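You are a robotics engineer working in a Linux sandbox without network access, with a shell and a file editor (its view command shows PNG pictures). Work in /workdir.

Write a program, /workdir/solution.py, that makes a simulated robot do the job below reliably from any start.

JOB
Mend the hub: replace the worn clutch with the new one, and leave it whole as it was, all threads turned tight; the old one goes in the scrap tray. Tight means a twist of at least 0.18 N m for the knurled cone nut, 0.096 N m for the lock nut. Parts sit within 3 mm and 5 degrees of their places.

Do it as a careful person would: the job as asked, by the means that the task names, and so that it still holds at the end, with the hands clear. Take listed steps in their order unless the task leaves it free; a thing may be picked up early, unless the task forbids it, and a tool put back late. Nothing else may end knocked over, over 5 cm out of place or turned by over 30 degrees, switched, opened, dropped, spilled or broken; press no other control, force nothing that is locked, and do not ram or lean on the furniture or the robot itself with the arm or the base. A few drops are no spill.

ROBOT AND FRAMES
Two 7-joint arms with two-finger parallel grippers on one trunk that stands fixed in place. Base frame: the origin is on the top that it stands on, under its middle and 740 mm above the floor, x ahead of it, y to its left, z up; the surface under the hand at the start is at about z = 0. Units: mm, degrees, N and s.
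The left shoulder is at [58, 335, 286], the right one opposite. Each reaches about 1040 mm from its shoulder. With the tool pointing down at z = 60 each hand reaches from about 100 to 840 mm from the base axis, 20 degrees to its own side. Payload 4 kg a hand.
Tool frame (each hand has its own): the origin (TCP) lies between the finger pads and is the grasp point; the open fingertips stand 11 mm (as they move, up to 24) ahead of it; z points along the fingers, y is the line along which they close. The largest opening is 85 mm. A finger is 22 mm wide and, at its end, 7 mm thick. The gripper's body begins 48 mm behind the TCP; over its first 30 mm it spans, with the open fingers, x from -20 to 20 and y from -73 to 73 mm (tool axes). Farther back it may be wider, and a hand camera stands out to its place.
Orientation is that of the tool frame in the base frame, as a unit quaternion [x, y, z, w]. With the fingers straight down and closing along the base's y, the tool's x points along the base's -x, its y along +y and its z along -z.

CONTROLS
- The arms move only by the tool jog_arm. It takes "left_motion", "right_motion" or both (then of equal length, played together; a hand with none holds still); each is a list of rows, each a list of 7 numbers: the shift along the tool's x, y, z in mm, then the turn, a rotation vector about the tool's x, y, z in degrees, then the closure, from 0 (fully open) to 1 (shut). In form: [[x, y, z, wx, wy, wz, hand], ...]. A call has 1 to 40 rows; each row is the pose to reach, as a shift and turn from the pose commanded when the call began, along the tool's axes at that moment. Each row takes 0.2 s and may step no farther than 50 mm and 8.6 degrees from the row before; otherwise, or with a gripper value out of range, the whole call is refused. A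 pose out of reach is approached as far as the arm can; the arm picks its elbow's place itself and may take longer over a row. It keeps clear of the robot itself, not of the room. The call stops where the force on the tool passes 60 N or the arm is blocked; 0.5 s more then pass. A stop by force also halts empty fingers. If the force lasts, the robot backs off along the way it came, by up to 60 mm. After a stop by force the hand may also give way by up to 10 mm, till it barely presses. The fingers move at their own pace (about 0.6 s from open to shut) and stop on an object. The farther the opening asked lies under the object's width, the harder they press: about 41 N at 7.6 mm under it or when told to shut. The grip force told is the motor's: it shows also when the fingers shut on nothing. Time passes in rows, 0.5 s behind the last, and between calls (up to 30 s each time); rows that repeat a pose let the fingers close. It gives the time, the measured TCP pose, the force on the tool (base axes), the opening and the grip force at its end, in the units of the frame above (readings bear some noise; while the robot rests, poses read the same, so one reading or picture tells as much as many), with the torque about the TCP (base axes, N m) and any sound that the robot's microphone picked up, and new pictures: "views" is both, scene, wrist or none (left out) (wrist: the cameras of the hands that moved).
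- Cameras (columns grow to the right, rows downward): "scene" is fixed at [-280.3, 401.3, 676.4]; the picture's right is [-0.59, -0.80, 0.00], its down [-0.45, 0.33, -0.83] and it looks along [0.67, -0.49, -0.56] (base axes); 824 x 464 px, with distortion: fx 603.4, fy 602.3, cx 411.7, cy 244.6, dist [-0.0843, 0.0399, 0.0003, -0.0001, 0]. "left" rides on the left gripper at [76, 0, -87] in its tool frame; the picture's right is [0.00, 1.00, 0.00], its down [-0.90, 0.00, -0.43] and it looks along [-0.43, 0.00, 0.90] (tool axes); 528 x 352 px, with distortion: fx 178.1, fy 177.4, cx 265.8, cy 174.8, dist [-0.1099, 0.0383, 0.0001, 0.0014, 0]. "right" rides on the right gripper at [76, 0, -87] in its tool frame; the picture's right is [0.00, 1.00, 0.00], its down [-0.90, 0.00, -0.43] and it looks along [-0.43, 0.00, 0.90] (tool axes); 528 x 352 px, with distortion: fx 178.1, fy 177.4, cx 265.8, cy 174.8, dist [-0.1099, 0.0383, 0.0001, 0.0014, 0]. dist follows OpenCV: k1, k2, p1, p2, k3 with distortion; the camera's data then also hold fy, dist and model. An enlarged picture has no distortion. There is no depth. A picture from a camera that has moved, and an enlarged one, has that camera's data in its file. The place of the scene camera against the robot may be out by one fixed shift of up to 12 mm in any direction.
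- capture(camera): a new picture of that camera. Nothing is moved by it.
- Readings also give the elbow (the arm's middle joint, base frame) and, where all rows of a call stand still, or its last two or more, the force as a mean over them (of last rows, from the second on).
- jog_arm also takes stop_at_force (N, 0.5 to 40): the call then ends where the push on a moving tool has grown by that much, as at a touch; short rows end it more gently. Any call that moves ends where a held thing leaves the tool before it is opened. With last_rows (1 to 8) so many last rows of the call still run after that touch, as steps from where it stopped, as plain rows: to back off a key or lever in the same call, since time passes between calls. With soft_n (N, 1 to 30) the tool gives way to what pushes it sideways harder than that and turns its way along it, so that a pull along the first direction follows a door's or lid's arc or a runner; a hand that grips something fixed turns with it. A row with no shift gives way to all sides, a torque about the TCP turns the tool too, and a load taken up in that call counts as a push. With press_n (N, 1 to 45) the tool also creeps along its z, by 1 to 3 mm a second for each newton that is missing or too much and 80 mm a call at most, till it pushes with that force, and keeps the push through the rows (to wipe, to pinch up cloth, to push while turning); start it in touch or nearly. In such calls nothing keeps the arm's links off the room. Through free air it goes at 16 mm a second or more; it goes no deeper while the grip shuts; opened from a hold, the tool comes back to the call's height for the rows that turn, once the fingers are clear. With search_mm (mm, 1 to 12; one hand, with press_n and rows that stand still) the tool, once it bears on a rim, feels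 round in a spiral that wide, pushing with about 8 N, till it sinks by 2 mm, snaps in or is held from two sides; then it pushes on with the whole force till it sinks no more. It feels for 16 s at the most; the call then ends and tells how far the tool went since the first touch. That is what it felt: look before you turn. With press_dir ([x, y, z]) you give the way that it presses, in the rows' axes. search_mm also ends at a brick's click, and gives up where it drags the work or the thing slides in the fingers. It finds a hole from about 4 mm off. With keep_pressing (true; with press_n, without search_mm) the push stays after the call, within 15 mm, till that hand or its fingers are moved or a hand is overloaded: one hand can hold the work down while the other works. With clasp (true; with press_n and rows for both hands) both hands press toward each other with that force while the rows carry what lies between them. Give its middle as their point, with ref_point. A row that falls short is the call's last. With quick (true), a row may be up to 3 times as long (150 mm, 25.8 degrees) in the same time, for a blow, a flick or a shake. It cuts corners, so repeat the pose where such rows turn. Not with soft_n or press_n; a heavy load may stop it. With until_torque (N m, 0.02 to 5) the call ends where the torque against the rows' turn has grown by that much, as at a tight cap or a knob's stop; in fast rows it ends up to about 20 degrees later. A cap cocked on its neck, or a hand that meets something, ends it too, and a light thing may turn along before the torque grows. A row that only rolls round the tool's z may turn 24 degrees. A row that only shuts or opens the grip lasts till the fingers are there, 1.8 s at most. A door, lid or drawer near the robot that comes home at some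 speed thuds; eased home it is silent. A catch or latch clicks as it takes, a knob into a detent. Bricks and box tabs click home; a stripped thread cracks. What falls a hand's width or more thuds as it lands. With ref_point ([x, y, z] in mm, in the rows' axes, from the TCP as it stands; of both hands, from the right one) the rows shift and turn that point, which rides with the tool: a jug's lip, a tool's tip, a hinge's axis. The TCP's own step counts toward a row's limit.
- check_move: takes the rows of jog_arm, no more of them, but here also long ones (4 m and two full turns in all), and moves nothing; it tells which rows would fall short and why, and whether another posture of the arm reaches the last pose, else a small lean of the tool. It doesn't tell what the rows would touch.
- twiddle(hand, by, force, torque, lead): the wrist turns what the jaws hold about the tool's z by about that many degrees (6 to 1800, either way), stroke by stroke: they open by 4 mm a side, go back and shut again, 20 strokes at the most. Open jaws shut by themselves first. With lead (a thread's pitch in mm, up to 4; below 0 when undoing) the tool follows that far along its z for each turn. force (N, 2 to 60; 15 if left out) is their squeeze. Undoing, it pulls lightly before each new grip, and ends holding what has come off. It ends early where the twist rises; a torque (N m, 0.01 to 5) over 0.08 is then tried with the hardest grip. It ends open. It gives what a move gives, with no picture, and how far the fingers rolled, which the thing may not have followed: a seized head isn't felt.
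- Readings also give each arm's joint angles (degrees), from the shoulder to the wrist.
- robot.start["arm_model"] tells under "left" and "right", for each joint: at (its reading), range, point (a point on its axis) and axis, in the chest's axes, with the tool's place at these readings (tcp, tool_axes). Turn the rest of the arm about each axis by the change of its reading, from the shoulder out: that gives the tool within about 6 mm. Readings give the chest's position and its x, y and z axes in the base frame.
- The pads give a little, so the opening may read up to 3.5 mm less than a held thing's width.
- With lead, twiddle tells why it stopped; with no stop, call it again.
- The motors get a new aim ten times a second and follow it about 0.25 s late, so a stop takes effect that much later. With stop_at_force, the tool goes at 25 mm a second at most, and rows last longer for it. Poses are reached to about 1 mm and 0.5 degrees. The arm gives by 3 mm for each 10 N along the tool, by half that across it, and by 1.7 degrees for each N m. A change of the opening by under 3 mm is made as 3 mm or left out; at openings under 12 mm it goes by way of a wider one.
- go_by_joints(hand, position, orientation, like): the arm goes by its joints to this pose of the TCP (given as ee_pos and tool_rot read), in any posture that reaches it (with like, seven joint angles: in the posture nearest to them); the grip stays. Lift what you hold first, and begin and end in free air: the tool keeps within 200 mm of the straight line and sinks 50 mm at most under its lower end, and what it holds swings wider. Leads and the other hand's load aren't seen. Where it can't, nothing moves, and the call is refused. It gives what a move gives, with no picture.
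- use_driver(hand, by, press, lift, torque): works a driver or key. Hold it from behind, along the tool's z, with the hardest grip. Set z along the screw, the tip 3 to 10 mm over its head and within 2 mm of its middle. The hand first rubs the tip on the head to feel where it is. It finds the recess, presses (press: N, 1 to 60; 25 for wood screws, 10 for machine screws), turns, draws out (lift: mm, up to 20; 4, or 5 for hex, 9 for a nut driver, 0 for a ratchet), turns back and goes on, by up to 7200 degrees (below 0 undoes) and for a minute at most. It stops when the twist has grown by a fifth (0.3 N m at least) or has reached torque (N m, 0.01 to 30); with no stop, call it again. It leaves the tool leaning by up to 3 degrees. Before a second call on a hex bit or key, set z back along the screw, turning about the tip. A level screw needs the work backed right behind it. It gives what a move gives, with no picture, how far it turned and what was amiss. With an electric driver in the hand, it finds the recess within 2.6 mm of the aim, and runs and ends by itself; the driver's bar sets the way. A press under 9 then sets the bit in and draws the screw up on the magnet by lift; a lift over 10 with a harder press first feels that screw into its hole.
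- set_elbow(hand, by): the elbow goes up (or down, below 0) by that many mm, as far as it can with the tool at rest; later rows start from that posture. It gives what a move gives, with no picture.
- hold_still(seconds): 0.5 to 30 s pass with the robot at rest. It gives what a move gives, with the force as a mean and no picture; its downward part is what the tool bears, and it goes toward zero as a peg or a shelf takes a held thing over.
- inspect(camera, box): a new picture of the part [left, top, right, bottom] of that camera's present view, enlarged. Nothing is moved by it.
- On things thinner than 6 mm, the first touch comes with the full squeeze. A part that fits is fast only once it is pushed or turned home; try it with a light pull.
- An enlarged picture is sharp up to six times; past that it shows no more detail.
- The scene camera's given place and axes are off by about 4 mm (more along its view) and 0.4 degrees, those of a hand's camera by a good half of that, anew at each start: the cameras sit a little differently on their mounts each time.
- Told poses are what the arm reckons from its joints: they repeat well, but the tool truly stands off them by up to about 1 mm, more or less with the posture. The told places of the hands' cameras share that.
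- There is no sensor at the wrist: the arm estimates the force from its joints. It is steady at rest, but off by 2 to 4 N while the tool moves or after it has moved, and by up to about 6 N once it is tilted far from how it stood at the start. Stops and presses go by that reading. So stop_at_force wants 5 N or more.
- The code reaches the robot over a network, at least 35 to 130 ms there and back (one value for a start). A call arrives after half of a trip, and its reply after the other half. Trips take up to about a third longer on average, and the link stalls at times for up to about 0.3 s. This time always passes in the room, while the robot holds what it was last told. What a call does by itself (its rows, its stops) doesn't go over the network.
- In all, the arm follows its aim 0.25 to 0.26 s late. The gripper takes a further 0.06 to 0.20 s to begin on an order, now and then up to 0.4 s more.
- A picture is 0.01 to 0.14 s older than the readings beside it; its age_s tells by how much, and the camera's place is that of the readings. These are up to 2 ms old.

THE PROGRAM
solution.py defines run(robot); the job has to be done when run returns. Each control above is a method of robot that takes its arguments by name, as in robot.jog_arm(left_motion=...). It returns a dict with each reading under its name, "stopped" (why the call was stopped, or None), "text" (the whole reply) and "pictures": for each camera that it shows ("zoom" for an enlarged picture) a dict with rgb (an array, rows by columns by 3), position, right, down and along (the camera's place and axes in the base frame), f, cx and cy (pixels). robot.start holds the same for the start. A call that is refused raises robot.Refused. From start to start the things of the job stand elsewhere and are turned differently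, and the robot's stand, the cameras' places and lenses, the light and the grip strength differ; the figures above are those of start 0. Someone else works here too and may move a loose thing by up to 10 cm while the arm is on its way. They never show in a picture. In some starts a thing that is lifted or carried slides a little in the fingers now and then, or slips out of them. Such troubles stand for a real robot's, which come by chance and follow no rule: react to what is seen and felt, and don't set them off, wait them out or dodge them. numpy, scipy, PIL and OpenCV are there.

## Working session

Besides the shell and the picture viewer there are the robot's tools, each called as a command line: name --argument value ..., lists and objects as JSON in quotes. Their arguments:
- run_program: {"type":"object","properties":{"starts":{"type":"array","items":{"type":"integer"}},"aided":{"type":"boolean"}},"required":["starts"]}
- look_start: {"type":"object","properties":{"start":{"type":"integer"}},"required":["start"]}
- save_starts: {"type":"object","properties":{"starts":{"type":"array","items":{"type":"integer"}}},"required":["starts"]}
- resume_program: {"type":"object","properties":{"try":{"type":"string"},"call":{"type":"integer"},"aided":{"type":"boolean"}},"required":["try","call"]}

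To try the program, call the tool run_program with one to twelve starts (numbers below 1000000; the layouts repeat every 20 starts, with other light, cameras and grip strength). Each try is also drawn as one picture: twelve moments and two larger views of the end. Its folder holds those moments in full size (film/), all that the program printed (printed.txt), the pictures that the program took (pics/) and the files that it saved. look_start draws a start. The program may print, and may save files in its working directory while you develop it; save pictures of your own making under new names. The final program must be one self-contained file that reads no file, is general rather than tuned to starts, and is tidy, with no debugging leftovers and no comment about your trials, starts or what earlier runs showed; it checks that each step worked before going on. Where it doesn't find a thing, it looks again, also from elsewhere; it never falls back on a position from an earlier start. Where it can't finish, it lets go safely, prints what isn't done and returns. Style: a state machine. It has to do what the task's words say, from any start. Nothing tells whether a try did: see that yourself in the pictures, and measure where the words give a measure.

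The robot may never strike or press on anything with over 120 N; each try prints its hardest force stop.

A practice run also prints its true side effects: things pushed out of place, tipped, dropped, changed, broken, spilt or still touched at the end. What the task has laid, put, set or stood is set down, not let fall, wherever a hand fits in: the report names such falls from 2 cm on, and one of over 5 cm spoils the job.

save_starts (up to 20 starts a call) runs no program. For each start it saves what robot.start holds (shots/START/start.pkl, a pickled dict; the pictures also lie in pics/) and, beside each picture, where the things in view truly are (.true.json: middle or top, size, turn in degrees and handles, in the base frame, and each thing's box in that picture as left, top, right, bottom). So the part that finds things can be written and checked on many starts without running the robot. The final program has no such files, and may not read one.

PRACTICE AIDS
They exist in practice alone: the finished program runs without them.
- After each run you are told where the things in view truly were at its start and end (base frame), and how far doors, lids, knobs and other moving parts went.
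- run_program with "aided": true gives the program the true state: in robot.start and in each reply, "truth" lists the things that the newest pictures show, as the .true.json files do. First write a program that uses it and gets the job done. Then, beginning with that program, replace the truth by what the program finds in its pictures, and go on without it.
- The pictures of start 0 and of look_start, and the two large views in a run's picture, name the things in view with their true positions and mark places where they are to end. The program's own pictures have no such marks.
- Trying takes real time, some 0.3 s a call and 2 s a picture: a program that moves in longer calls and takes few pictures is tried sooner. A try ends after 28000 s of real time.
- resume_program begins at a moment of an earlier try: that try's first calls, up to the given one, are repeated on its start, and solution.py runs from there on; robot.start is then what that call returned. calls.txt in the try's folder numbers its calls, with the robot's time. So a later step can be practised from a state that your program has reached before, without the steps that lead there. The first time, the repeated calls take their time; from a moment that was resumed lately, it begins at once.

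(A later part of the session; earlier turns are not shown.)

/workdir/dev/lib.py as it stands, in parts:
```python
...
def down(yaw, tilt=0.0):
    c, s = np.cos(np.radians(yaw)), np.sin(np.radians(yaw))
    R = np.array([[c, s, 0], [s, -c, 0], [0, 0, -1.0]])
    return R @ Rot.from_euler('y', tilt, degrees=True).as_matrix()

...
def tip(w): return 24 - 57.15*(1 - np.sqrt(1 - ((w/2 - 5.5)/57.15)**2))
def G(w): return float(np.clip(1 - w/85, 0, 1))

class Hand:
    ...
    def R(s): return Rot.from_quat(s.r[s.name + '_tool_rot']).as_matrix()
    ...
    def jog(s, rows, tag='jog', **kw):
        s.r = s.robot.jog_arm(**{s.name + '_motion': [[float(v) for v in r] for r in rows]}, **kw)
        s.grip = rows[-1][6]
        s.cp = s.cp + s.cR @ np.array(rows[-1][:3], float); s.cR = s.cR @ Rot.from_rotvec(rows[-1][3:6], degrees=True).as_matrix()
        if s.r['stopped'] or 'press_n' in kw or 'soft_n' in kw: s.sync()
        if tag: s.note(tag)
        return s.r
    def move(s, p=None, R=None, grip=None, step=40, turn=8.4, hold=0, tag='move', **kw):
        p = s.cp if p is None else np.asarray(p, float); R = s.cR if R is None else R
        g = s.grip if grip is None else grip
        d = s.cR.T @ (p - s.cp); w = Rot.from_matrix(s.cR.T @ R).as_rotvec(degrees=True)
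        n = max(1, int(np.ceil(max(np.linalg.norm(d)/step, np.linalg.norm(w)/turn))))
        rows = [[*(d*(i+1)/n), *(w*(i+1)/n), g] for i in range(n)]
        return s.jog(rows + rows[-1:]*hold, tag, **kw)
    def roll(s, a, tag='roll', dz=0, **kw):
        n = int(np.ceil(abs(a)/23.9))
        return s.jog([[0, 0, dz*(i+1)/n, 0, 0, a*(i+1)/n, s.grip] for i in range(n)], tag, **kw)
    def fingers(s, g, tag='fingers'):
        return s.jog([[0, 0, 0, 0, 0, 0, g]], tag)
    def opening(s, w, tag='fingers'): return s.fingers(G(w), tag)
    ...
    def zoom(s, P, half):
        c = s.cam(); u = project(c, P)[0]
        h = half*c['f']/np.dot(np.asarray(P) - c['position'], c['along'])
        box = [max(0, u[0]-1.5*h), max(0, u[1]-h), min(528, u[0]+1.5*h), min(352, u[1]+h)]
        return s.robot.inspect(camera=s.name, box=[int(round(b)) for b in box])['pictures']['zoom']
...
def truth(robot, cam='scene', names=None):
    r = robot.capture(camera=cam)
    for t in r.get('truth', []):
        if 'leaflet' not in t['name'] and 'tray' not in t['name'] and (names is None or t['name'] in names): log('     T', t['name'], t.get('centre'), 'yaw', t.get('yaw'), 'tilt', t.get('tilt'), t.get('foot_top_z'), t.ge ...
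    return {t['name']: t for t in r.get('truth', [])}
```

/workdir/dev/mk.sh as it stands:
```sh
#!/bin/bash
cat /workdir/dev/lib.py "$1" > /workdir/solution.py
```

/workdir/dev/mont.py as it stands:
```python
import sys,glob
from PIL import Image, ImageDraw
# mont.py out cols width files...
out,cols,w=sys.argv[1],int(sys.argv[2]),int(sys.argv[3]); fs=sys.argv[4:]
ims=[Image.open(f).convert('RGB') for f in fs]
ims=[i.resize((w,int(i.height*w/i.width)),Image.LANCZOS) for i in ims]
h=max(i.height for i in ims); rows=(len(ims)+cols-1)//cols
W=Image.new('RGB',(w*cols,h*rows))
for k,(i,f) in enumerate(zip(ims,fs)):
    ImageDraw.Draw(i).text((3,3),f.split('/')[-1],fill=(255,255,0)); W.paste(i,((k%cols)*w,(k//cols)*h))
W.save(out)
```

```bash
cd /workdir; D=$(ls -d runs/* | tail -1); ls $D; cat $D/log.txt | cut -c1-200; tail -1 $D/calls.txt; python3 dev/mont.py pics/a.png 3 528 $D/pics/*zoom.png
```

```text
calls.txt
film
film.png
log.txt
pics
printed.txt
solution.py
move: t=2.1 p=[299.5, 419.9, 380.3] yaw=180.0 F=[-0.9, -0.2, 0.3] Tz=-0.04 w=85.2 g=0.0 q7=159.4  
joints: t=7.3 p=[229.8, 330.2, 130.1] yaw=0.0 F=[-1.7, 1.2, 1.2] Tz=0.2 w=85.2 g=0.1 q7=69.5  
move: t=9.8 p=[209.8, 100.5, 299.1] yaw=-180.0 F=[-0.2, -0.7, -1.0] Tz=0.03 w=30.8 g=0.0 q7=95.6  
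move: t=11.7 p=[210.4, 100.4, 165.7] yaw=180.0 F=[-0.5, -0.4, -0.6] Tz=-0.01 w=30.8 g=0.1 q7=90.2  
roll: t=14.8 p=[209.8, 100.1, 165.4] yaw=0.0 F=[-0.2, -0.3, 1.0] Tz=-0.02 w=30.8 g=0.1 q7=-31.0  
stroke: t=24.3 p=[210.9, 99.8, 167.3] yaw=-0.3 F=[0.7, 0.9, 0.0] Tz=-0.08 w=28.4 g=0.2 q7=-32.3  
stroke: t=33.9 p=[210.4, 99.8, 167.8] yaw=-0.5 F=[0.1, -0.4, -0.5] Tz=0.08 w=28.4 g=0.1 q7=-30.0  
stroke: t=43.5 p=[210.4, 100.3, 168.4] yaw=0.0 F=[-0.8, 0.8, -0.5] Tz=-0.07 w=28.4 g=0.0 q7=-29.5  
stroke: t=52.9 p=[211.0, 100.3, 169.5] yaw=-0.2 F=[-0.3, 0.5, -0.4] Tz=0.03 w=28.4 g=0.1 q7=-29.8  
stroke: t=62.8 p=[210.9, 100.8, 169.5] yaw=-0.2 F=[0.3, 1.0, -0.5] Tz=0.08 w=28.4 g=0.0 q7=-30.2  
stroke: t=72.2 p=[210.3, 99.5, 170.8] yaw=0.0 F=[0.2, 0.3, -1.0] Tz=-0.05 w=28.4 g=0.1 q7=-29.9  
stroke: t=81.7 p=[210.6, 99.7, 171.3] yaw=-0.2 F=[-0.9, -0.4, -0.3] Tz=0.0 w=28.4 g=0.0 q7=-30.2  
stroke: t=91.2 p=[210.3, 99.9, 172.8] yaw=-0.5 F=[0.4, -0.6, -0.1] Tz=0.14 w=28.4 g=0.1 q7=-30.7  
roll: t=94.2 p=[210.5, 100.3, 172.9] yaw=179.8 F=[0.8, 0.3, 0.7] Tz=-0.05 w=28.4 g=0.0 q7=70.6  
fingers: t=95.3 p=[210.1, 100.4, 172.5] yaw=-180.0 F=[0.3, 1.0, -0.3] Tz=-0.04 w=18.9 g=25.7 q7=70.8  
move: t=96.9 p=[210.9, 100.3, 185.0] yaw=-180.0 F=[0.3, -0.6, -0.5] Tz=-0.08 w=18.9 g=25.9 q7=71.7  
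     T lock nut [211.0, 100.0, 164.0] yaw 150.0 tilt 0 [159.0, 169.0] 
move: t=98.2 p=[209.8, 99.8, 249.9] yaw=-180.0 F=[-0.6, 1.5, -0.4] Tz=0.03 w=18.9 g=25.8 q7=75.8  
move: t=99.9 p=[300.0, -60.3, 249.9] yaw=-180.0 F=[0.1, 0.0, 0.3] Tz=0.12 w=18.9 g=25.1 q7=92.6  
move: t=101.8 p=[300.6, -60.4, 36.5] yaw=180.0 F=[0.9, 1.4, 0.4] Tz=0.09 w=18.9 g=26.3 q7=71.0  
move: t=103.5 p=[300.5, -60.4, 25.9] yaw=180.0 F=[0.1, 1.8, 2.0] Tz=0.08 w=18.9 g=25.7 q7=69.6 stopped in row 5 (right hand): the force on the tool changed by as much as was asked; the commanded pose 
fingers: t=104.4 p=[300.5, -60.4, 25.8] yaw=180.0 F=[0.3, 1.9, 1.4] Tz=0.08 w=35.2 g=0.1 q7=69.6  
move: t=106.2 p=[299.7, -59.3, 249.7] yaw=180.0 F=[-0.1, 0.1, 0.2] Tz=0.01 w=35.2 g=0.1 q7=93.4  
     T lock nut [300.0, -61.0, 5.0] yaw 150.0 tilt 0 [0.0, 10.0] 
move: t=108.1 p=[209.7, 101.3, 249.7] yaw=180.0 F=[-0.7, 0.1, -0.2] Tz=0.07 w=35.2 g=0.1 q7=75.9  
move: t=109.7 p=[210.0, 100.7, 152.5] yaw=-180.0 F=[-2.1, 0.0, -0.4] Tz=0.15 w=35.2 g=0.0 q7=70.5  
roll: t=112.6 p=[209.5, 100.8, 153.6] yaw=-0.2 F=[-0.4, -0.1, -1.1] Tz=0.21 w=35.2 g=0.0 q7=-30.2  
stroke: t=122.1 p=[210.0, 101.2, 154.0] yaw=-0.5 F=[0.8, -0.1, -0.3] Tz=0.02 w=34.0 g=0.0 q7=-32.1  
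stroke: t=131.5 p=[210.1, 100.3, 155.0] yaw=-0.3 F=[-0.4, -1.2, -0.8] Tz=0.09 w=34.0 g=0.0 q7=-31.9  
stroke: t=141.1 p=[210.0, 100.6, 155.7] yaw=-0.2 F=[-0.2, -0.7, -0.3] Tz=0.06 w=34.0 g=0.1 q7=-29.5  
stroke: t=150.5 p=[209.5, 100.8, 156.6] yaw=-0.1 F=[-0.3, -1.3, 0.1] Tz=0.07 w=34.9 g=0.1 q7=-29.8  
stroke: t=159.8 p=[209.2, 101.3, 157.2] yaw=-0.1 F=[-0.8, 0.0, 0.1] Tz=0.1 w=33.7 g=0.1 q7=-30.0  
stroke: t=169.2 p=[209.9, 101.3, 158.3] yaw=0.0 F=[-1.1, -0.2, 0.0] Tz=0.05 w=34.0 g=0.0 q7=-29.9  
     T knurled cone nut [210.0, 100.0, 139.0] yaw -136.0 tilt 0 [133.0, 145.0] 
stroke: t=178.9 p=[209.7, 101.1, 159.3] yaw=0.0 F=[0.1, 0.2, -0.6] Tz=0.07 w=34.0 g=0.0 q7=-29.9  
stroke: t=188.3 p=[210.1, 101.1, 159.5] yaw=-0.3 F=[-0.9, -0.3, -0.3] Tz=0.12 w=34.9 g=0.1 q7=-31.2  
     T knurled cone nut [210.0, 100.0, 140.0] yaw 91.0 tilt 0 [134.0, 146.0] 
stroke: t=198.0 p=[210.0, 100.9, 160.7] yaw=-0.1 F=[-1.2, -0.1, 0.9] Tz=0.04 w=34.0 g=0.1 q7=-30.9  
stroke: t=207.4 p=[210.0, 100.7, 160.5] yaw=-0.3 F=[-1.3, -0.2, -1.1] Tz=0.18 w=34.3 g=0.1 q7=-30.7  
     T knurled cone nut [210.0, 100.0, 140.0] yaw -36.0 tilt 0 [134.0, 146.0] 
roll: t=210.4 p=[210.3, 101.3, 160.6] yaw=180.0 F=[0.2, -0.3, 0.6] Tz=0.22 w=34.3 g=0.0 q7=68.7  
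fingers: t=211.4 p=[210.4, 100.8, 161.6] yaw=179.9 F=[-0.3, -0.7, 3.2] Tz=0.17 w=24.8 g=26.0 q7=68.7  
move: t=214.0 p=[210.0, 100.4, 189.6] yaw=179.9 F=[-0.8, 0.3, -0.5] Tz=0.03 w=24.8 g=25.8 q7=70.6  
     T knurled cone nut [210.0, 100.0, 168.0] yaw -36.0 tilt 0 [162.0, 174.0] 
move: t=215.2 p=[209.8, 100.3, 249.8] yaw=179.9 F=[-1.3, 0.1, -1.3] Tz=0.1 w=24.8 g=25.3 q7=74.5  
move: t=216.9 p=[249.9, -59.6, 249.8] yaw=180.0 F=[0.2, -0.4, -1.3] Tz=0.07 w=24.8 g=25.5 q7=84.4  
move: t=219.4 p=[251.4, -59.4, 36.7] yaw=179.9 F=[0.5, 0.9, 0.4] Tz=0.1 w=24.8 g=25.9 q7=59.8  
move: t=221.3 p=[250.0, -58.9, 27.5] yaw=180.0 F=[-0.1, -0.3, -0.1] Tz=0.2 w=24.8 g=25.7 q7=58.1 stopped in row 6 (right hand): the force on the tool changed by as much as was asked; the commanded pos
fingers: t=223.1 p=[249.9, -60.1, 27.2] yaw=180.0 F=[0.0, -0.2, -0.4] Tz=0.13 w=45.2 g=0.1 q7=58.0  
move: t=224.8 p=[249.8, -60.1, 249.4] yaw=180.0 F=[0.2, 0.4, -0.9] Tz=-0.04 w=45.2 g=0.2 q7=85.7  
     T knurled cone nut [250.0, -60.0, 6.0] yaw -36.0 tilt 0 [0.0, 12.0] 
59 225.0 s inspect
```

View /workdir/pics/a.png

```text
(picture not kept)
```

```bash
cd /workdir
cat > dev/meas.py <<'EOF'
import sys,json,numpy as np,cv2
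# draw a grid on the vertical plane through the axle facing the camera
f=sys.argv[1]; H=np.array([float(a) for a in sys.argv[2:4]]); z0,z1=float(sys.argv[4]),float(sys.argv[5]); out=sys.argv[6]
c={k:np.array(v) for k,v in json.load(open(f.replace('.png','.json'))).items()}
im=cv2.imread(f); d=H-c['position'][:2]; d/=np.linalg.norm(d); e=np.array([d[1],-d[0],0])
S=8; rr=np.arange(-42,42,1/S); zz=np.arange(z1,z0,-1/S)
P=np.array([*H,0])+rr[None,:,None]*e+zz[:,None,None]*np.array([0,0,1.])-c['position']
u=c['f']*(P@c['right'])/(P@c['along'])+c['cx']; v=c['f']*(P@c['down'])/(P@c['along'])+c['cy']
o=cv2.remap(im,u.astype('f4'),v.astype('f4'),cv2.INTER_CUBIC)
for z in range(int(z0)//5*5+5,int(z1),5):
    y=int((z1-z)*S); cv2.line(o,(0,y),(20,y),(0,255,255),1); cv2.putText(o,str(z),(22,y+4),0,.4,(0,255,255),1)
    for r in range(-40,41,5): cv2.circle(o,(int((r+42)*S),y),1,(0,0,255) if r%10==0 else (0,255,0),-1)
cv2.imwrite(out,o)
EOF
cat > dev/e5.py <<'EOF'
def park(R, xy, z, w):
    R.move([*R.cp[:2], 280]); R.move([*xy, 280]); R.move([*xy, z+12]); R.move([*xy, z-6], stop_at_force=6, step=3); R.opening(w); R.move([*xy, 250])
def run(robot):
    L = Hand(robot, 'left'); R = Hand(robot, 'right'); H = np.array([210, 100.0])
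    R.move([*H, 250], down(180), grip=G(50)); R.move([*H, 190], hold=1); R.zoom([*H, 140], 30)
    R.move([*H, 143], step=25, hold=1); R.opening(20)
    R.move([*H, 215], step=5, stop_at_force=20); truth(robot, 'left')
    L.zoom([*H, 190], 40); R.zoom(R.cp - [0,0,25], 45)
    park(R, [180, -120], 47, 55); truth(robot, 'right')
    R.move([180, -120, 90], hold=1); R.zoom([180, -120, 20], 50)
    R.move([180, -120, 250])
    R.move([*H, 250], grip=G(62)); R.move([*H, 190], hold=1); R.zoom([*H, 120], 45); L.zoom([*H, 115], 45)
    R.move([*H, 124], step=25, hold=1); R.opening(30); L.zoom([*H, 115], 45)
    R.move([*H, 255], step=5, stop_at_force=20); truth(robot, 'left')
    L.zoom([*H, 190], 50); R.zoom(R.cp - [0,0,25], 45)
    park(R, [260, -170], 87, 62); truth(robot, 'right')
    R.move([260, -170, 130], hold=1); R.zoom([260, -170, 60], 50)
    R.move([260, -170, 250])
    L.zoom([*H, 90], 45); L.zoom([*H, 50], 45)
    R.move([*H, 250], grip=G(62)); R.move([*H, 190], hold=1); R.zoom([*H, 110], 55); truth(robot, 'right')
EOF
dev/mk.sh dev/e5.py
```

```text
(no output)
```

resume_program --try "006_start6" --call 57 --aided true

```text
start 6: the program ran to its end; ended at 275 s after 46 calls; force stops 0; side effects: none; picture: runs/007_start6/film.png
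truly, at the start (base frame, mm): clutch middle [368.0, 107.0, 12.0], turned 12.0 degrees; hub shell middle [210.0, 100.0, 74.0], turned -90.0 degrees; sprocket driver middle [210.0, 100.0, 112.0], turned -90.0 degrees; knurled cone nut middle [210.0, 100.0, 134.0], turned -90.0 degrees; lock nut middle [210.0, 100.0, 145.0], turned -90.0 degrees; scrap tray top [430.0, -234.0, 4.0], turned -61.0 degrees; hub leaflet middle [547.0, 157.0, 133.0], turned -86.0 degrees; scrap tray middle [430.0, -234.0, 14.0], turned -61.0 degrees
truly, at the end (base frame, mm): brake sleeve middle [210.0, 100.0, 56.0], turned -90.0 degrees; clutch middle [368.0, 107.0, 12.0], turned 12.0 degrees; hub shell middle [259.0, -171.0, 37.0], turned -90.0 degrees; sprocket driver middle [179.0, -122.0, 16.0], turned -90.0 degrees; knurled cone nut middle [250.0, -60.0, 6.0], turned -36.0 degrees; lock nut middle [300.0, -61.0, 5.0], turned 150.0 degrees; worn clutch middle [210.0, 100.0, 79.0], turned -90.0 degrees; scrap tray top [430.0, -234.0, 4.0], turned -61.0 degrees; hub leaflet middle [547.0, 157.0, 133.0], turned -86.0 degrees; scrap tray middle [430.0, -234.0, 14.0], turned -61.0 degrees
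```

```bash
cd /workdir; D=$(ls -d runs/* | tail -1); cat $D/log.txt | grep -v 'T lock\|T knur\|T clutch' | cut -c1-150; tail -1 $D/calls.txt; ls $D/pics/*zoom.png | tail -12; python3 dev/mont.py pics/a.png 3 528 $(ls $D/pics/*zoom.png | tail -12)
```

```text
move: t=226.4 p=[210.7, 100.7, 248.3] yaw=179.9 F=[-0.3, 0.3, -0.3] Tz=0.24 w=50.0 g=0.0 q7=74.9  
move: t=227.6 p=[210.4, 99.6, 189.5] yaw=179.9 F=[-0.3, -0.2, 0.4] Tz=0.19 w=50.0 g=0.1 q7=71.6  
move: t=228.8 p=[210.5, 99.7, 141.8] yaw=179.9 F=[-1.0, -0.4, 0.6] Tz=0.2 w=50.0 g=0.0 q7=68.8  
fingers: t=230.0 p=[210.6, 100.0, 142.0] yaw=179.9 F=[-0.2, 0.1, 0.4] Tz=0.14 w=34.9 g=32.6 q7=68.8  
move: t=233.6 p=[210.6, 99.4, 214.6] yaw=179.9 F=[0.0, 0.2, -1.3] Tz=-0.01 w=34.9 g=32.6 q7=73.2  
     T hub shell [210.0, 100.0, 74.0] yaw -90.0 tilt 0 [37.0, 111.0] [61.0, 61.0, 74.0]
     T sprocket driver [210.0, 99.0, 185.0] yaw -90.0 tilt 0 [168.0, 201.0] [76.0, 76.0, 32.0]
move: t=235.0 p=[210.8, 99.9, 279.7] yaw=179.9 F=[-0.2, -1.5, -1.7] Tz=0.04 w=34.9 g=32.6 q7=77.1  
move: t=236.8 p=[180.5, -119.4, 280.5] yaw=179.9 F=[-0.1, -0.3, -1.4] Tz=0.06 w=34.9 g=32.5 q7=81.9  
move: t=238.7 p=[180.6, -120.9, 59.5] yaw=179.9 F=[-0.6, 0.1, -0.9] Tz=0.2 w=34.9 g=33.3 q7=52.2  
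move: t=240.5 p=[180.6, -121.3, 45.6] yaw=180.0 F=[-0.9, -0.8, 0.2] Tz=0.17 w=34.9 g=33.3 q7=47.2 stopped in row 6 (right hand): the force on the tool
fingers: t=241.7 p=[180.7, -121.2, 45.6] yaw=179.9 F=[-0.6, -0.2, -0.4] Tz=0.18 w=55.3 g=0.1 q7=47.2  
move: t=243.5 p=[179.4, -120.1, 250.6] yaw=179.9 F=[-1.1, 0.6, 0.3] Tz=0.02 w=55.3 g=0.1 q7=82.2  
     T hub shell [210.0, 100.0, 74.0] yaw -90.0 tilt 0 [37.0, 111.0] [61.0, 61.0, 74.0]
     T sprocket driver [179.0, -122.0, 16.0] yaw -90.0 tilt 0 [0.0, 32.0] [76.0, 76.0, 32.0]
     T worn clutch [210.0, 100.0, 79.0] yaw -90.0 tilt 0 [67.0, 91.0] [33.0, 31.0, 24.0]
move: t=245.4 p=[180.3, -119.8, 90.5] yaw=179.9 F=[0.8, -1.8, -0.7] Tz=0.03 w=55.3 g=0.0 q7=62.2  
move: t=247.1 p=[179.8, -119.8, 249.5] yaw=180.0 F=[0.4, -0.4, -1.3] Tz=0.09 w=55.3 g=0.0 q7=84.0  
move: t=249.0 p=[209.2, 99.9, 250.2] yaw=179.9 F=[0.4, 0.9, -1.2] Tz=0.11 w=62.4 g=0.1 q7=77.8  
move: t=250.2 p=[209.4, 99.8, 190.2] yaw=179.9 F=[-0.7, -1.6, 0.4] Tz=0.18 w=62.4 g=0.1 q7=74.5  
move: t=251.8 p=[209.8, 99.6, 124.6] yaw=179.9 F=[-0.5, 0.1, -0.6] Tz=0.15 w=62.4 g=0.2 q7=69.9  
fingers: t=253.0 p=[210.0, 100.1, 124.5] yaw=179.9 F=[-0.3, 0.4, -0.7] Tz=0.15 w=44.9 g=33.0 q7=69.9  
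move: t=259.1 p=[209.8, 99.6, 255.4] yaw=179.9 F=[-0.9, 0.0, -3.0] Tz=-0.09 w=44.9 g=32.4 q7=77.7  
     T brake sleeve [210.0, 100.0, 56.0] yaw -90.0 tilt 0 [45.0, 67.0] [34.0, 32.0, 22.0]
     T hub shell [210.0, 99.0, 205.0] yaw -90.0 tilt 0 [168.0, 242.0] [61.0, 61.0, 74.0]
     T sprocket driver [179.0, -122.0, 16.0] yaw -90.0 tilt 0 [0.0, 32.0] [76.0, 76.0, 32.0]
     T worn clutch [210.0, 100.0, 79.0] yaw -90.0 tilt 0 [67.0, 91.0] [33.0, 31.0, 24.0]
move: t=260.1 p=[209.8, 100.2, 280.5] yaw=179.9 F=[-0.2, 0.5, -3.8] Tz=0.04 w=44.9 g=33.5 q7=79.1  
move: t=262.2 p=[259.5, -170.5, 280.5] yaw=179.9 F=[0.3, 0.5, -3.2] Tz=0.07 w=44.9 g=32.7 q7=101.7  
move: t=263.8 p=[260.0, -170.1, 98.9] yaw=179.9 F=[1.4, 0.4, -2.0] Tz=0.18 w=44.9 g=32.7 q7=82.3  
move: t=265.6 p=[259.3, -170.1, 87.1] yaw=179.9 F=[0.6, -0.3, -2.3] Tz=0.29 w=44.9 g=32.8 q7=79.6 stopped in row 6 (right hand): the force on the tool
fingers: t=266.6 p=[259.6, -170.0, 87.0] yaw=179.9 F=[0.5, -0.5, 1.1] Tz=0.27 w=62.4 g=0.1 q7=79.6  
move: t=268.1 p=[259.6, -169.9, 250.3] yaw=179.9 F=[0.2, 0.3, -1.7] Tz=0.16 w=62.4 g=0.0 q7=102.0  
     T brake sleeve [210.0, 100.0, 56.0] yaw -90.0 tilt 0 [45.0, 67.0] [34.0, 32.0, 22.0]
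     T hub shell [259.0, -171.0, 37.0] yaw -90.0 tilt 0 [0.0, 74.0] [61.0, 61.0, 74.0]
     T sprocket driver [179.0, -122.0, 16.0] yaw -90.0 tilt 0 [0.0, 32.0] [76.0, 76.0, 32.0]
     T worn clutch [210.0, 100.0, 79.0] yaw -90.0 tilt 0 [67.0, 91.0] [33.0, 31.0, 24.0]
move: t=269.9 p=[260.0, -170.0, 129.9] yaw=180.0 F=[-0.4, 0.3, 0.5] Tz=0.16 w=62.4 g=0.1 q7=89.7  
move: t=271.3 p=[260.1, -169.5, 249.7] yaw=179.9 F=[0.1, 0.4, 0.8] Tz=0.14 w=62.4 g=0.0 q7=102.8  
move: t=273.6 p=[210.1, 100.4, 249.6] yaw=179.9 F=[-0.6, -0.7, -0.8] Tz=0.22 w=62.4 g=0.0 q7=79.2  
move: t=274.8 p=[209.7, 100.3, 189.7] yaw=179.9 F=[-0.3, -0.4, 0.5] Tz=0.06 w=62.4 g=0.0 q7=75.3  
     T brake sleeve [210.0, 100.0, 56.0] yaw -90.0 tilt 0 [45.0, 67.0] [34.0, 32.0, 22.0]
     T hub shell [259.0, -171.0, 37.0] yaw -90.0 tilt 0 [0.0, 74.0] [61.0, 61.0, 74.0]
     T sprocket driver [179.0, -122.0, 16.0] yaw -90.0 tilt 0 [0.0, 32.0] [76.0, 76.0, 32.0]
     T worn clutch [210.0, 100.0, 79.0] yaw -90.0 tilt 0 [67.0, 91.0] [33.0, 31.0, 24.0]
103 275.0 s capture
runs/007_start6/pics/090_zoom.png
runs/007_start6/pics/091_zoom.png
runs/007_start6/pics/100_zoom.png
runs/007_start6/pics/105_zoom.png
runs/007_start6/pics/106_zoom.png
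runs/007_start6/pics/109_zoom.png
runs/007_start6/pics/112_zoom.png
runs/007_start6/pics/113_zoom.png
runs/007_start6/pics/123_zoom.png
runs/007_start6/pics/125_zoom.png
runs/007_start6/pics/126_zoom.png
runs/007_start6/pics/130_zoom.png
```

View /workdir/pics/a.png

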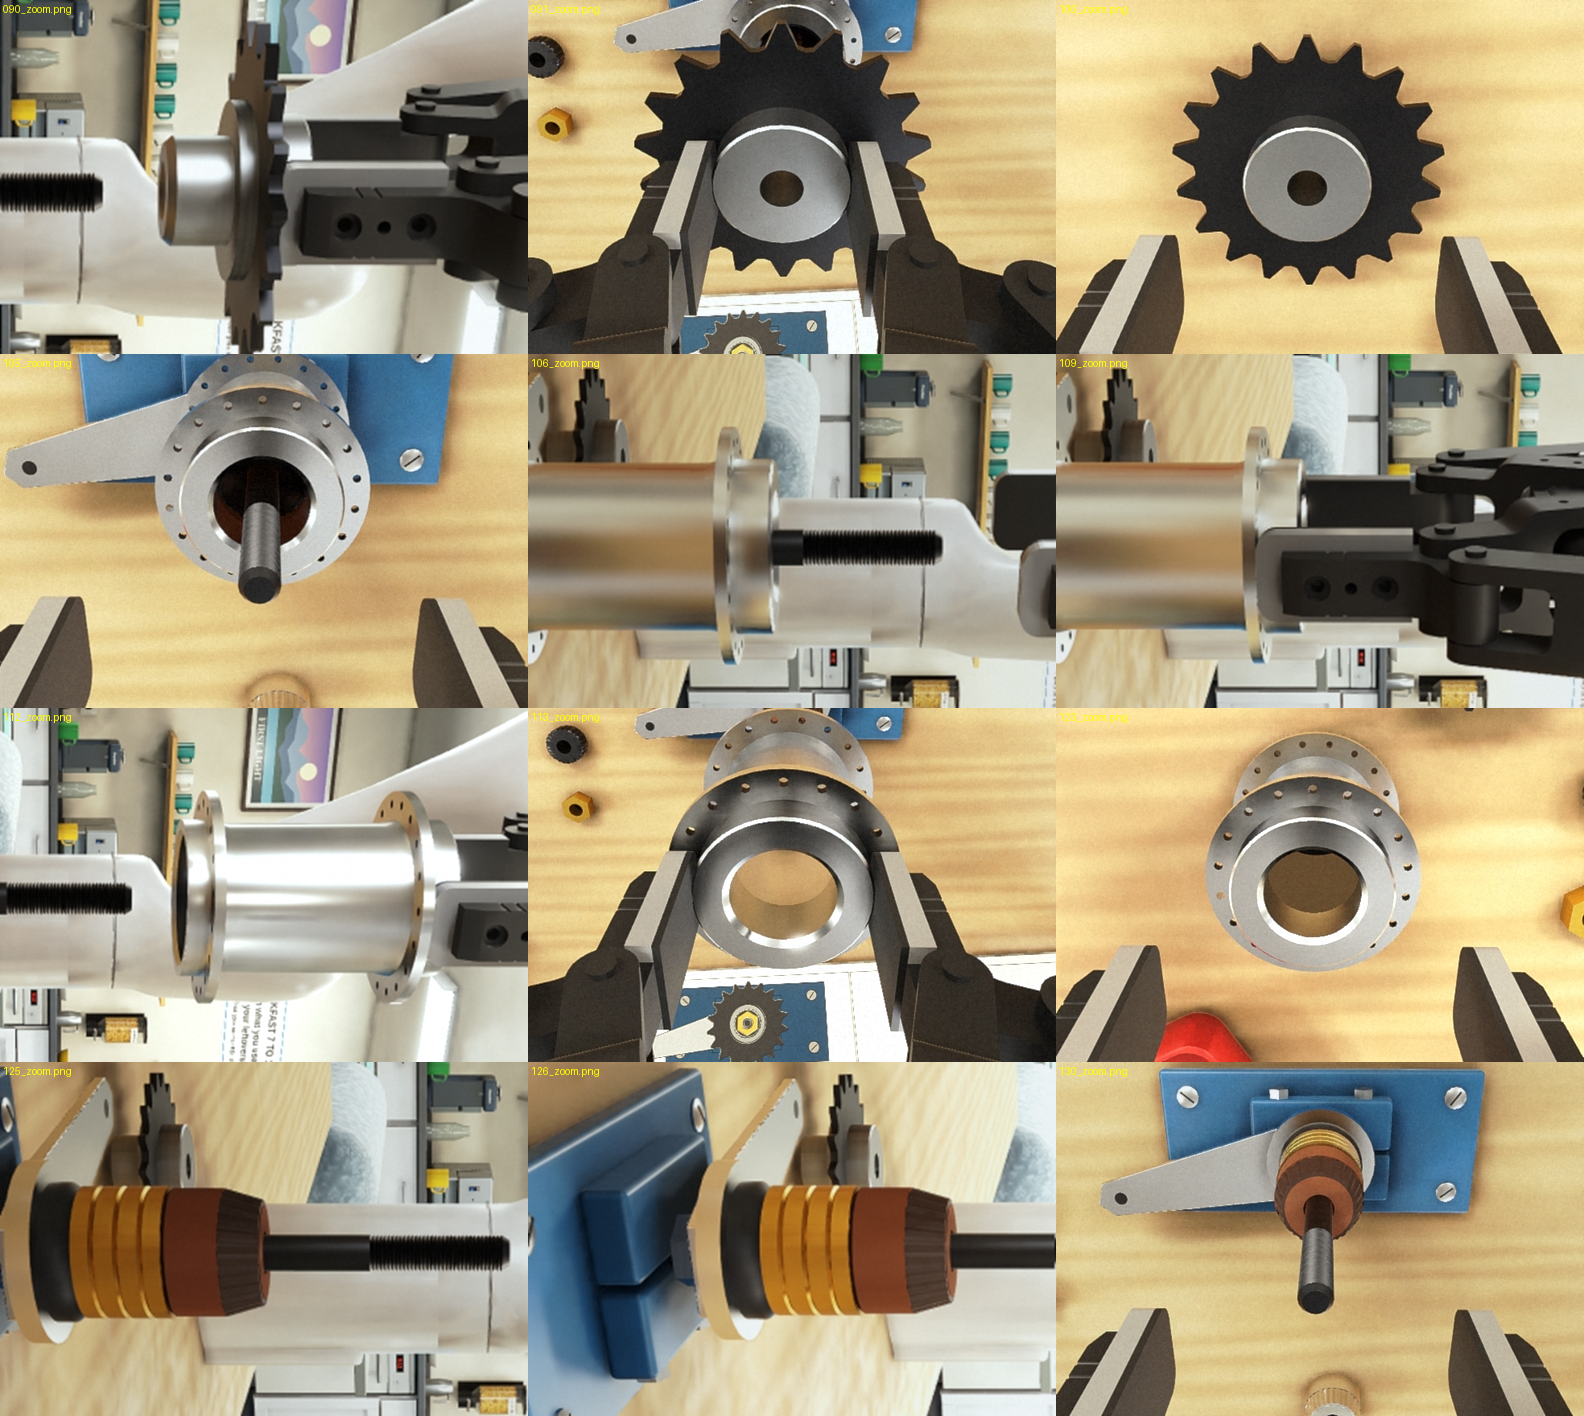

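```bash
cd /workdir; D=runs/007_start6/pics; python3 dev/meas.py $D/125_zoom.png 210 100 30 160 pics/m1.png; python3 dev/meas.py $D/112_zoom.png 210 99 140 260 pics/m2.png;  python3 dev/meas.py $D/090_zoom.png 210 99 140 215 pics/m3.png; python3 dev/meas.py runs/006_start6/pics/004_zoom.png 210 100 90 160 pics/m4.png; python3 -c "
from PIL import Image
W=Image.new('RGB',(672*3,1160))
W.paste(Image.open('pics/m1.png'),(0,0)); W.paste(Image.open('pics/m2.png'),(672,0)); W.paste(Image.open('pics/m3.png'),(1344,0)); W.paste(Image.open('pics/m4.png'),(1344,600)); W.save('pics/a.png')"
```

```text
(no output)
```

View /workdir/pics/a.png

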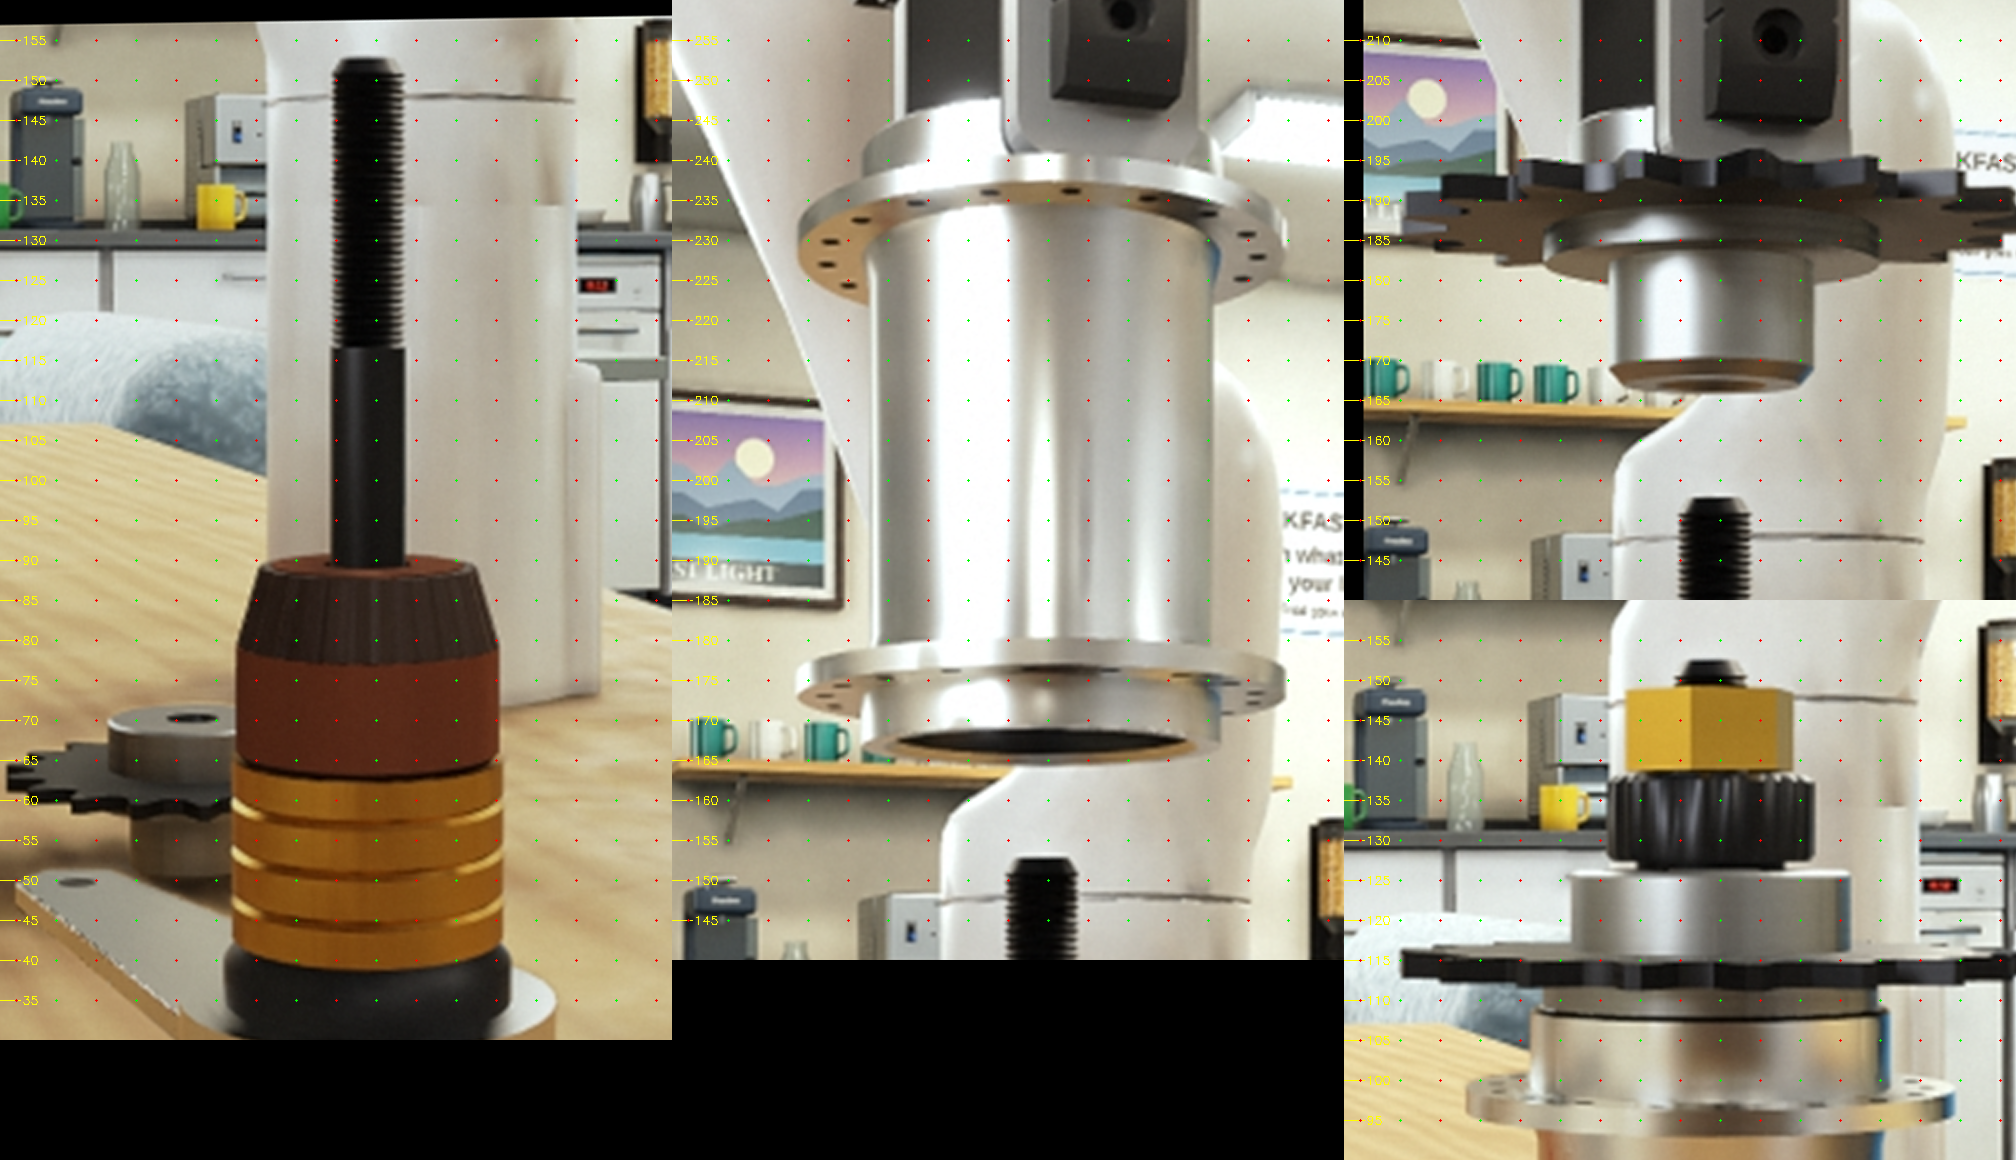

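```bash
cd /workdir
cat > dev/e6.py <<'EOF'
Q = np.array([-4.5, 0, 19])
def stroke(R, a, w, **kw):
    n = int(np.ceil(abs(a)/23.9)); cl, op = G(w-7), G(w+9)
    rows = [[0,0,0,0,0,0,cl]] + [[0,0,a/360*(i+1)/n,0,0,a*(i+1)/n,cl] for i in range(n)]
    rows += [[0,0,a/360,0,0,a,op]] + [[0,0,a/360,0,0,a*(1-(i+1)/n),op] for i in range(n)]
    R.jog(rows, 'stroke', **kw)
def run(robot):
    L = Hand(robot, 'left'); R = Hand(robot, 'right'); H = np.array([210, 100.0])
    T = down(90, 35)
    at = lambda xy, z: np.array([*xy, z + 7.4]) - T @ Q
    R.move([*H, 230], down(90), grip=G(52)); R.move(at(H, 175), T, hold=1); R.zoom([*H, 120], 40)
    R.move(at(H, 67), step=15, hold=1, ); L.zoom([*H, 100], 55); R.zoom([*H, 90], 35)
    R.fingers(1); L.zoom([*H, 75], 25)
    R.move(at(H, 170), step=5, stop_at_force=20); truth(robot, 'left', ['worn clutch', 'brake sleeve']); R.zoom([*H, 190], 30)
    tr = [430, -234]
    R.move(at(tr, 170)); R.move(at(tr, 15)); R.move(at(tr, -2), step=3, stop_at_force=6); R.opening(50); R.move(at(tr, 150)); truth(robot, 'right', ['worn clutch'])
    C = [368, 107]
    R.move(at(C, 150)); R.move(at(C, 40), hold=1); R.zoom([*C, 20], 35); R.move(at(C, 0), step=15, hold=1); R.fingers(1); R.zoom([*C, 20], 35)
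    R.move(at(C, 165)); R.move(at(H, 165), hold=2); R.zoom([*H, 185], 30); truth(robot, 'left', ['clutch'])
    R.move(at(H, 60), step=5, stop_at_force=10); R.opening(50); truth(robot, 'left', ['clutch']); R.move(at(H, 175))
    R.move([*H, 250], down(90)); R.move([*H, 250], down(180))
    def carry(xy, zg, seat, w, name):
        R.move([*xy, 250], grip=G(w)); R.move([*xy, zg + 30]); R.move([*xy, zg], step=15, hold=1); R.fingers(1)
        R.move([*xy, zg + 162]); R.move([*H, zg + 162], hold=2); truth(robot, 'left', [name])
        R.move([*H, zg + seat - 4], step=5, stop_at_force=10); truth(robot, 'left', [name]); R.opening(w); truth(robot, 'left', [name])
    carry([259, -171], 87.5, 37, 60, 'hub shell'); R.move([*H, 250])
    carry([179, -122], 46.5, 96, 50, 'sprocket driver'); R.move([*H, 250])
    carry([250, -60], 25.5, 128, 35, 'knurled cone nut')
    R.move([*H, 159.5], down(180), hold=1)
    R.roll(-120)
    for k in range(6):
        stroke(R, 300, 25); truth(robot, 'left', ['knurled cone nut'])
EOF
dev/mk.sh dev/e6.py
```

```text
(no output)
```

resume_program --try "007_start6" --call 103 --aided true

```text
start 6: the program ran to its end; ended at 430 s after 82 calls; force stops 0; side effects: none; picture: runs/008_start6/film.png
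truly, at the start (base frame, mm): clutch middle [368.0, 107.0, 12.0], turned 12.0 degrees; hub shell middle [210.0, 100.0, 74.0], turned -90.0 degrees; sprocket driver middle [210.0, 100.0, 112.0], turned -90.0 degrees; knurled cone nut middle [210.0, 100.0, 134.0], turned -90.0 degrees; lock nut middle [210.0, 100.0, 145.0], turned -90.0 degrees; scrap tray top [430.0, -234.0, 4.0], turned -61.0 degrees; hub leaflet middle [547.0, 157.0, 133.0], turned -86.0 degrees; scrap tray middle [430.0, -234.0, 14.0], turned -61.0 degrees
truly, at the end (base frame, mm): brake sleeve middle [210.0, 100.0, 56.0], turned -45.0 degrees; clutch middle [211.0, 100.0, 79.0], turned 17.0 degrees; hub shell middle [210.0, 99.0, 74.0], turned -90.0 degrees; sprocket driver middle [211.0, 99.0, 112.0], turned -90.0 degrees; knurled cone nut middle [210.0, 100.0, 135.0], turned -19.0 degrees; lock nut middle [300.0, -61.0, 5.0], turned 150.0 degrees; worn clutch middle [430.0, -233.0, 16.0], turned -90.0 degrees; scrap tray top [430.0, -234.0, 4.0], turned -61.0 degrees; hub leaflet middle [547.0, 157.0, 133.0], turned -86.0 degrees; scrap tray middle [430.0, -234.0, 14.0], turned -61.0 degrees
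```

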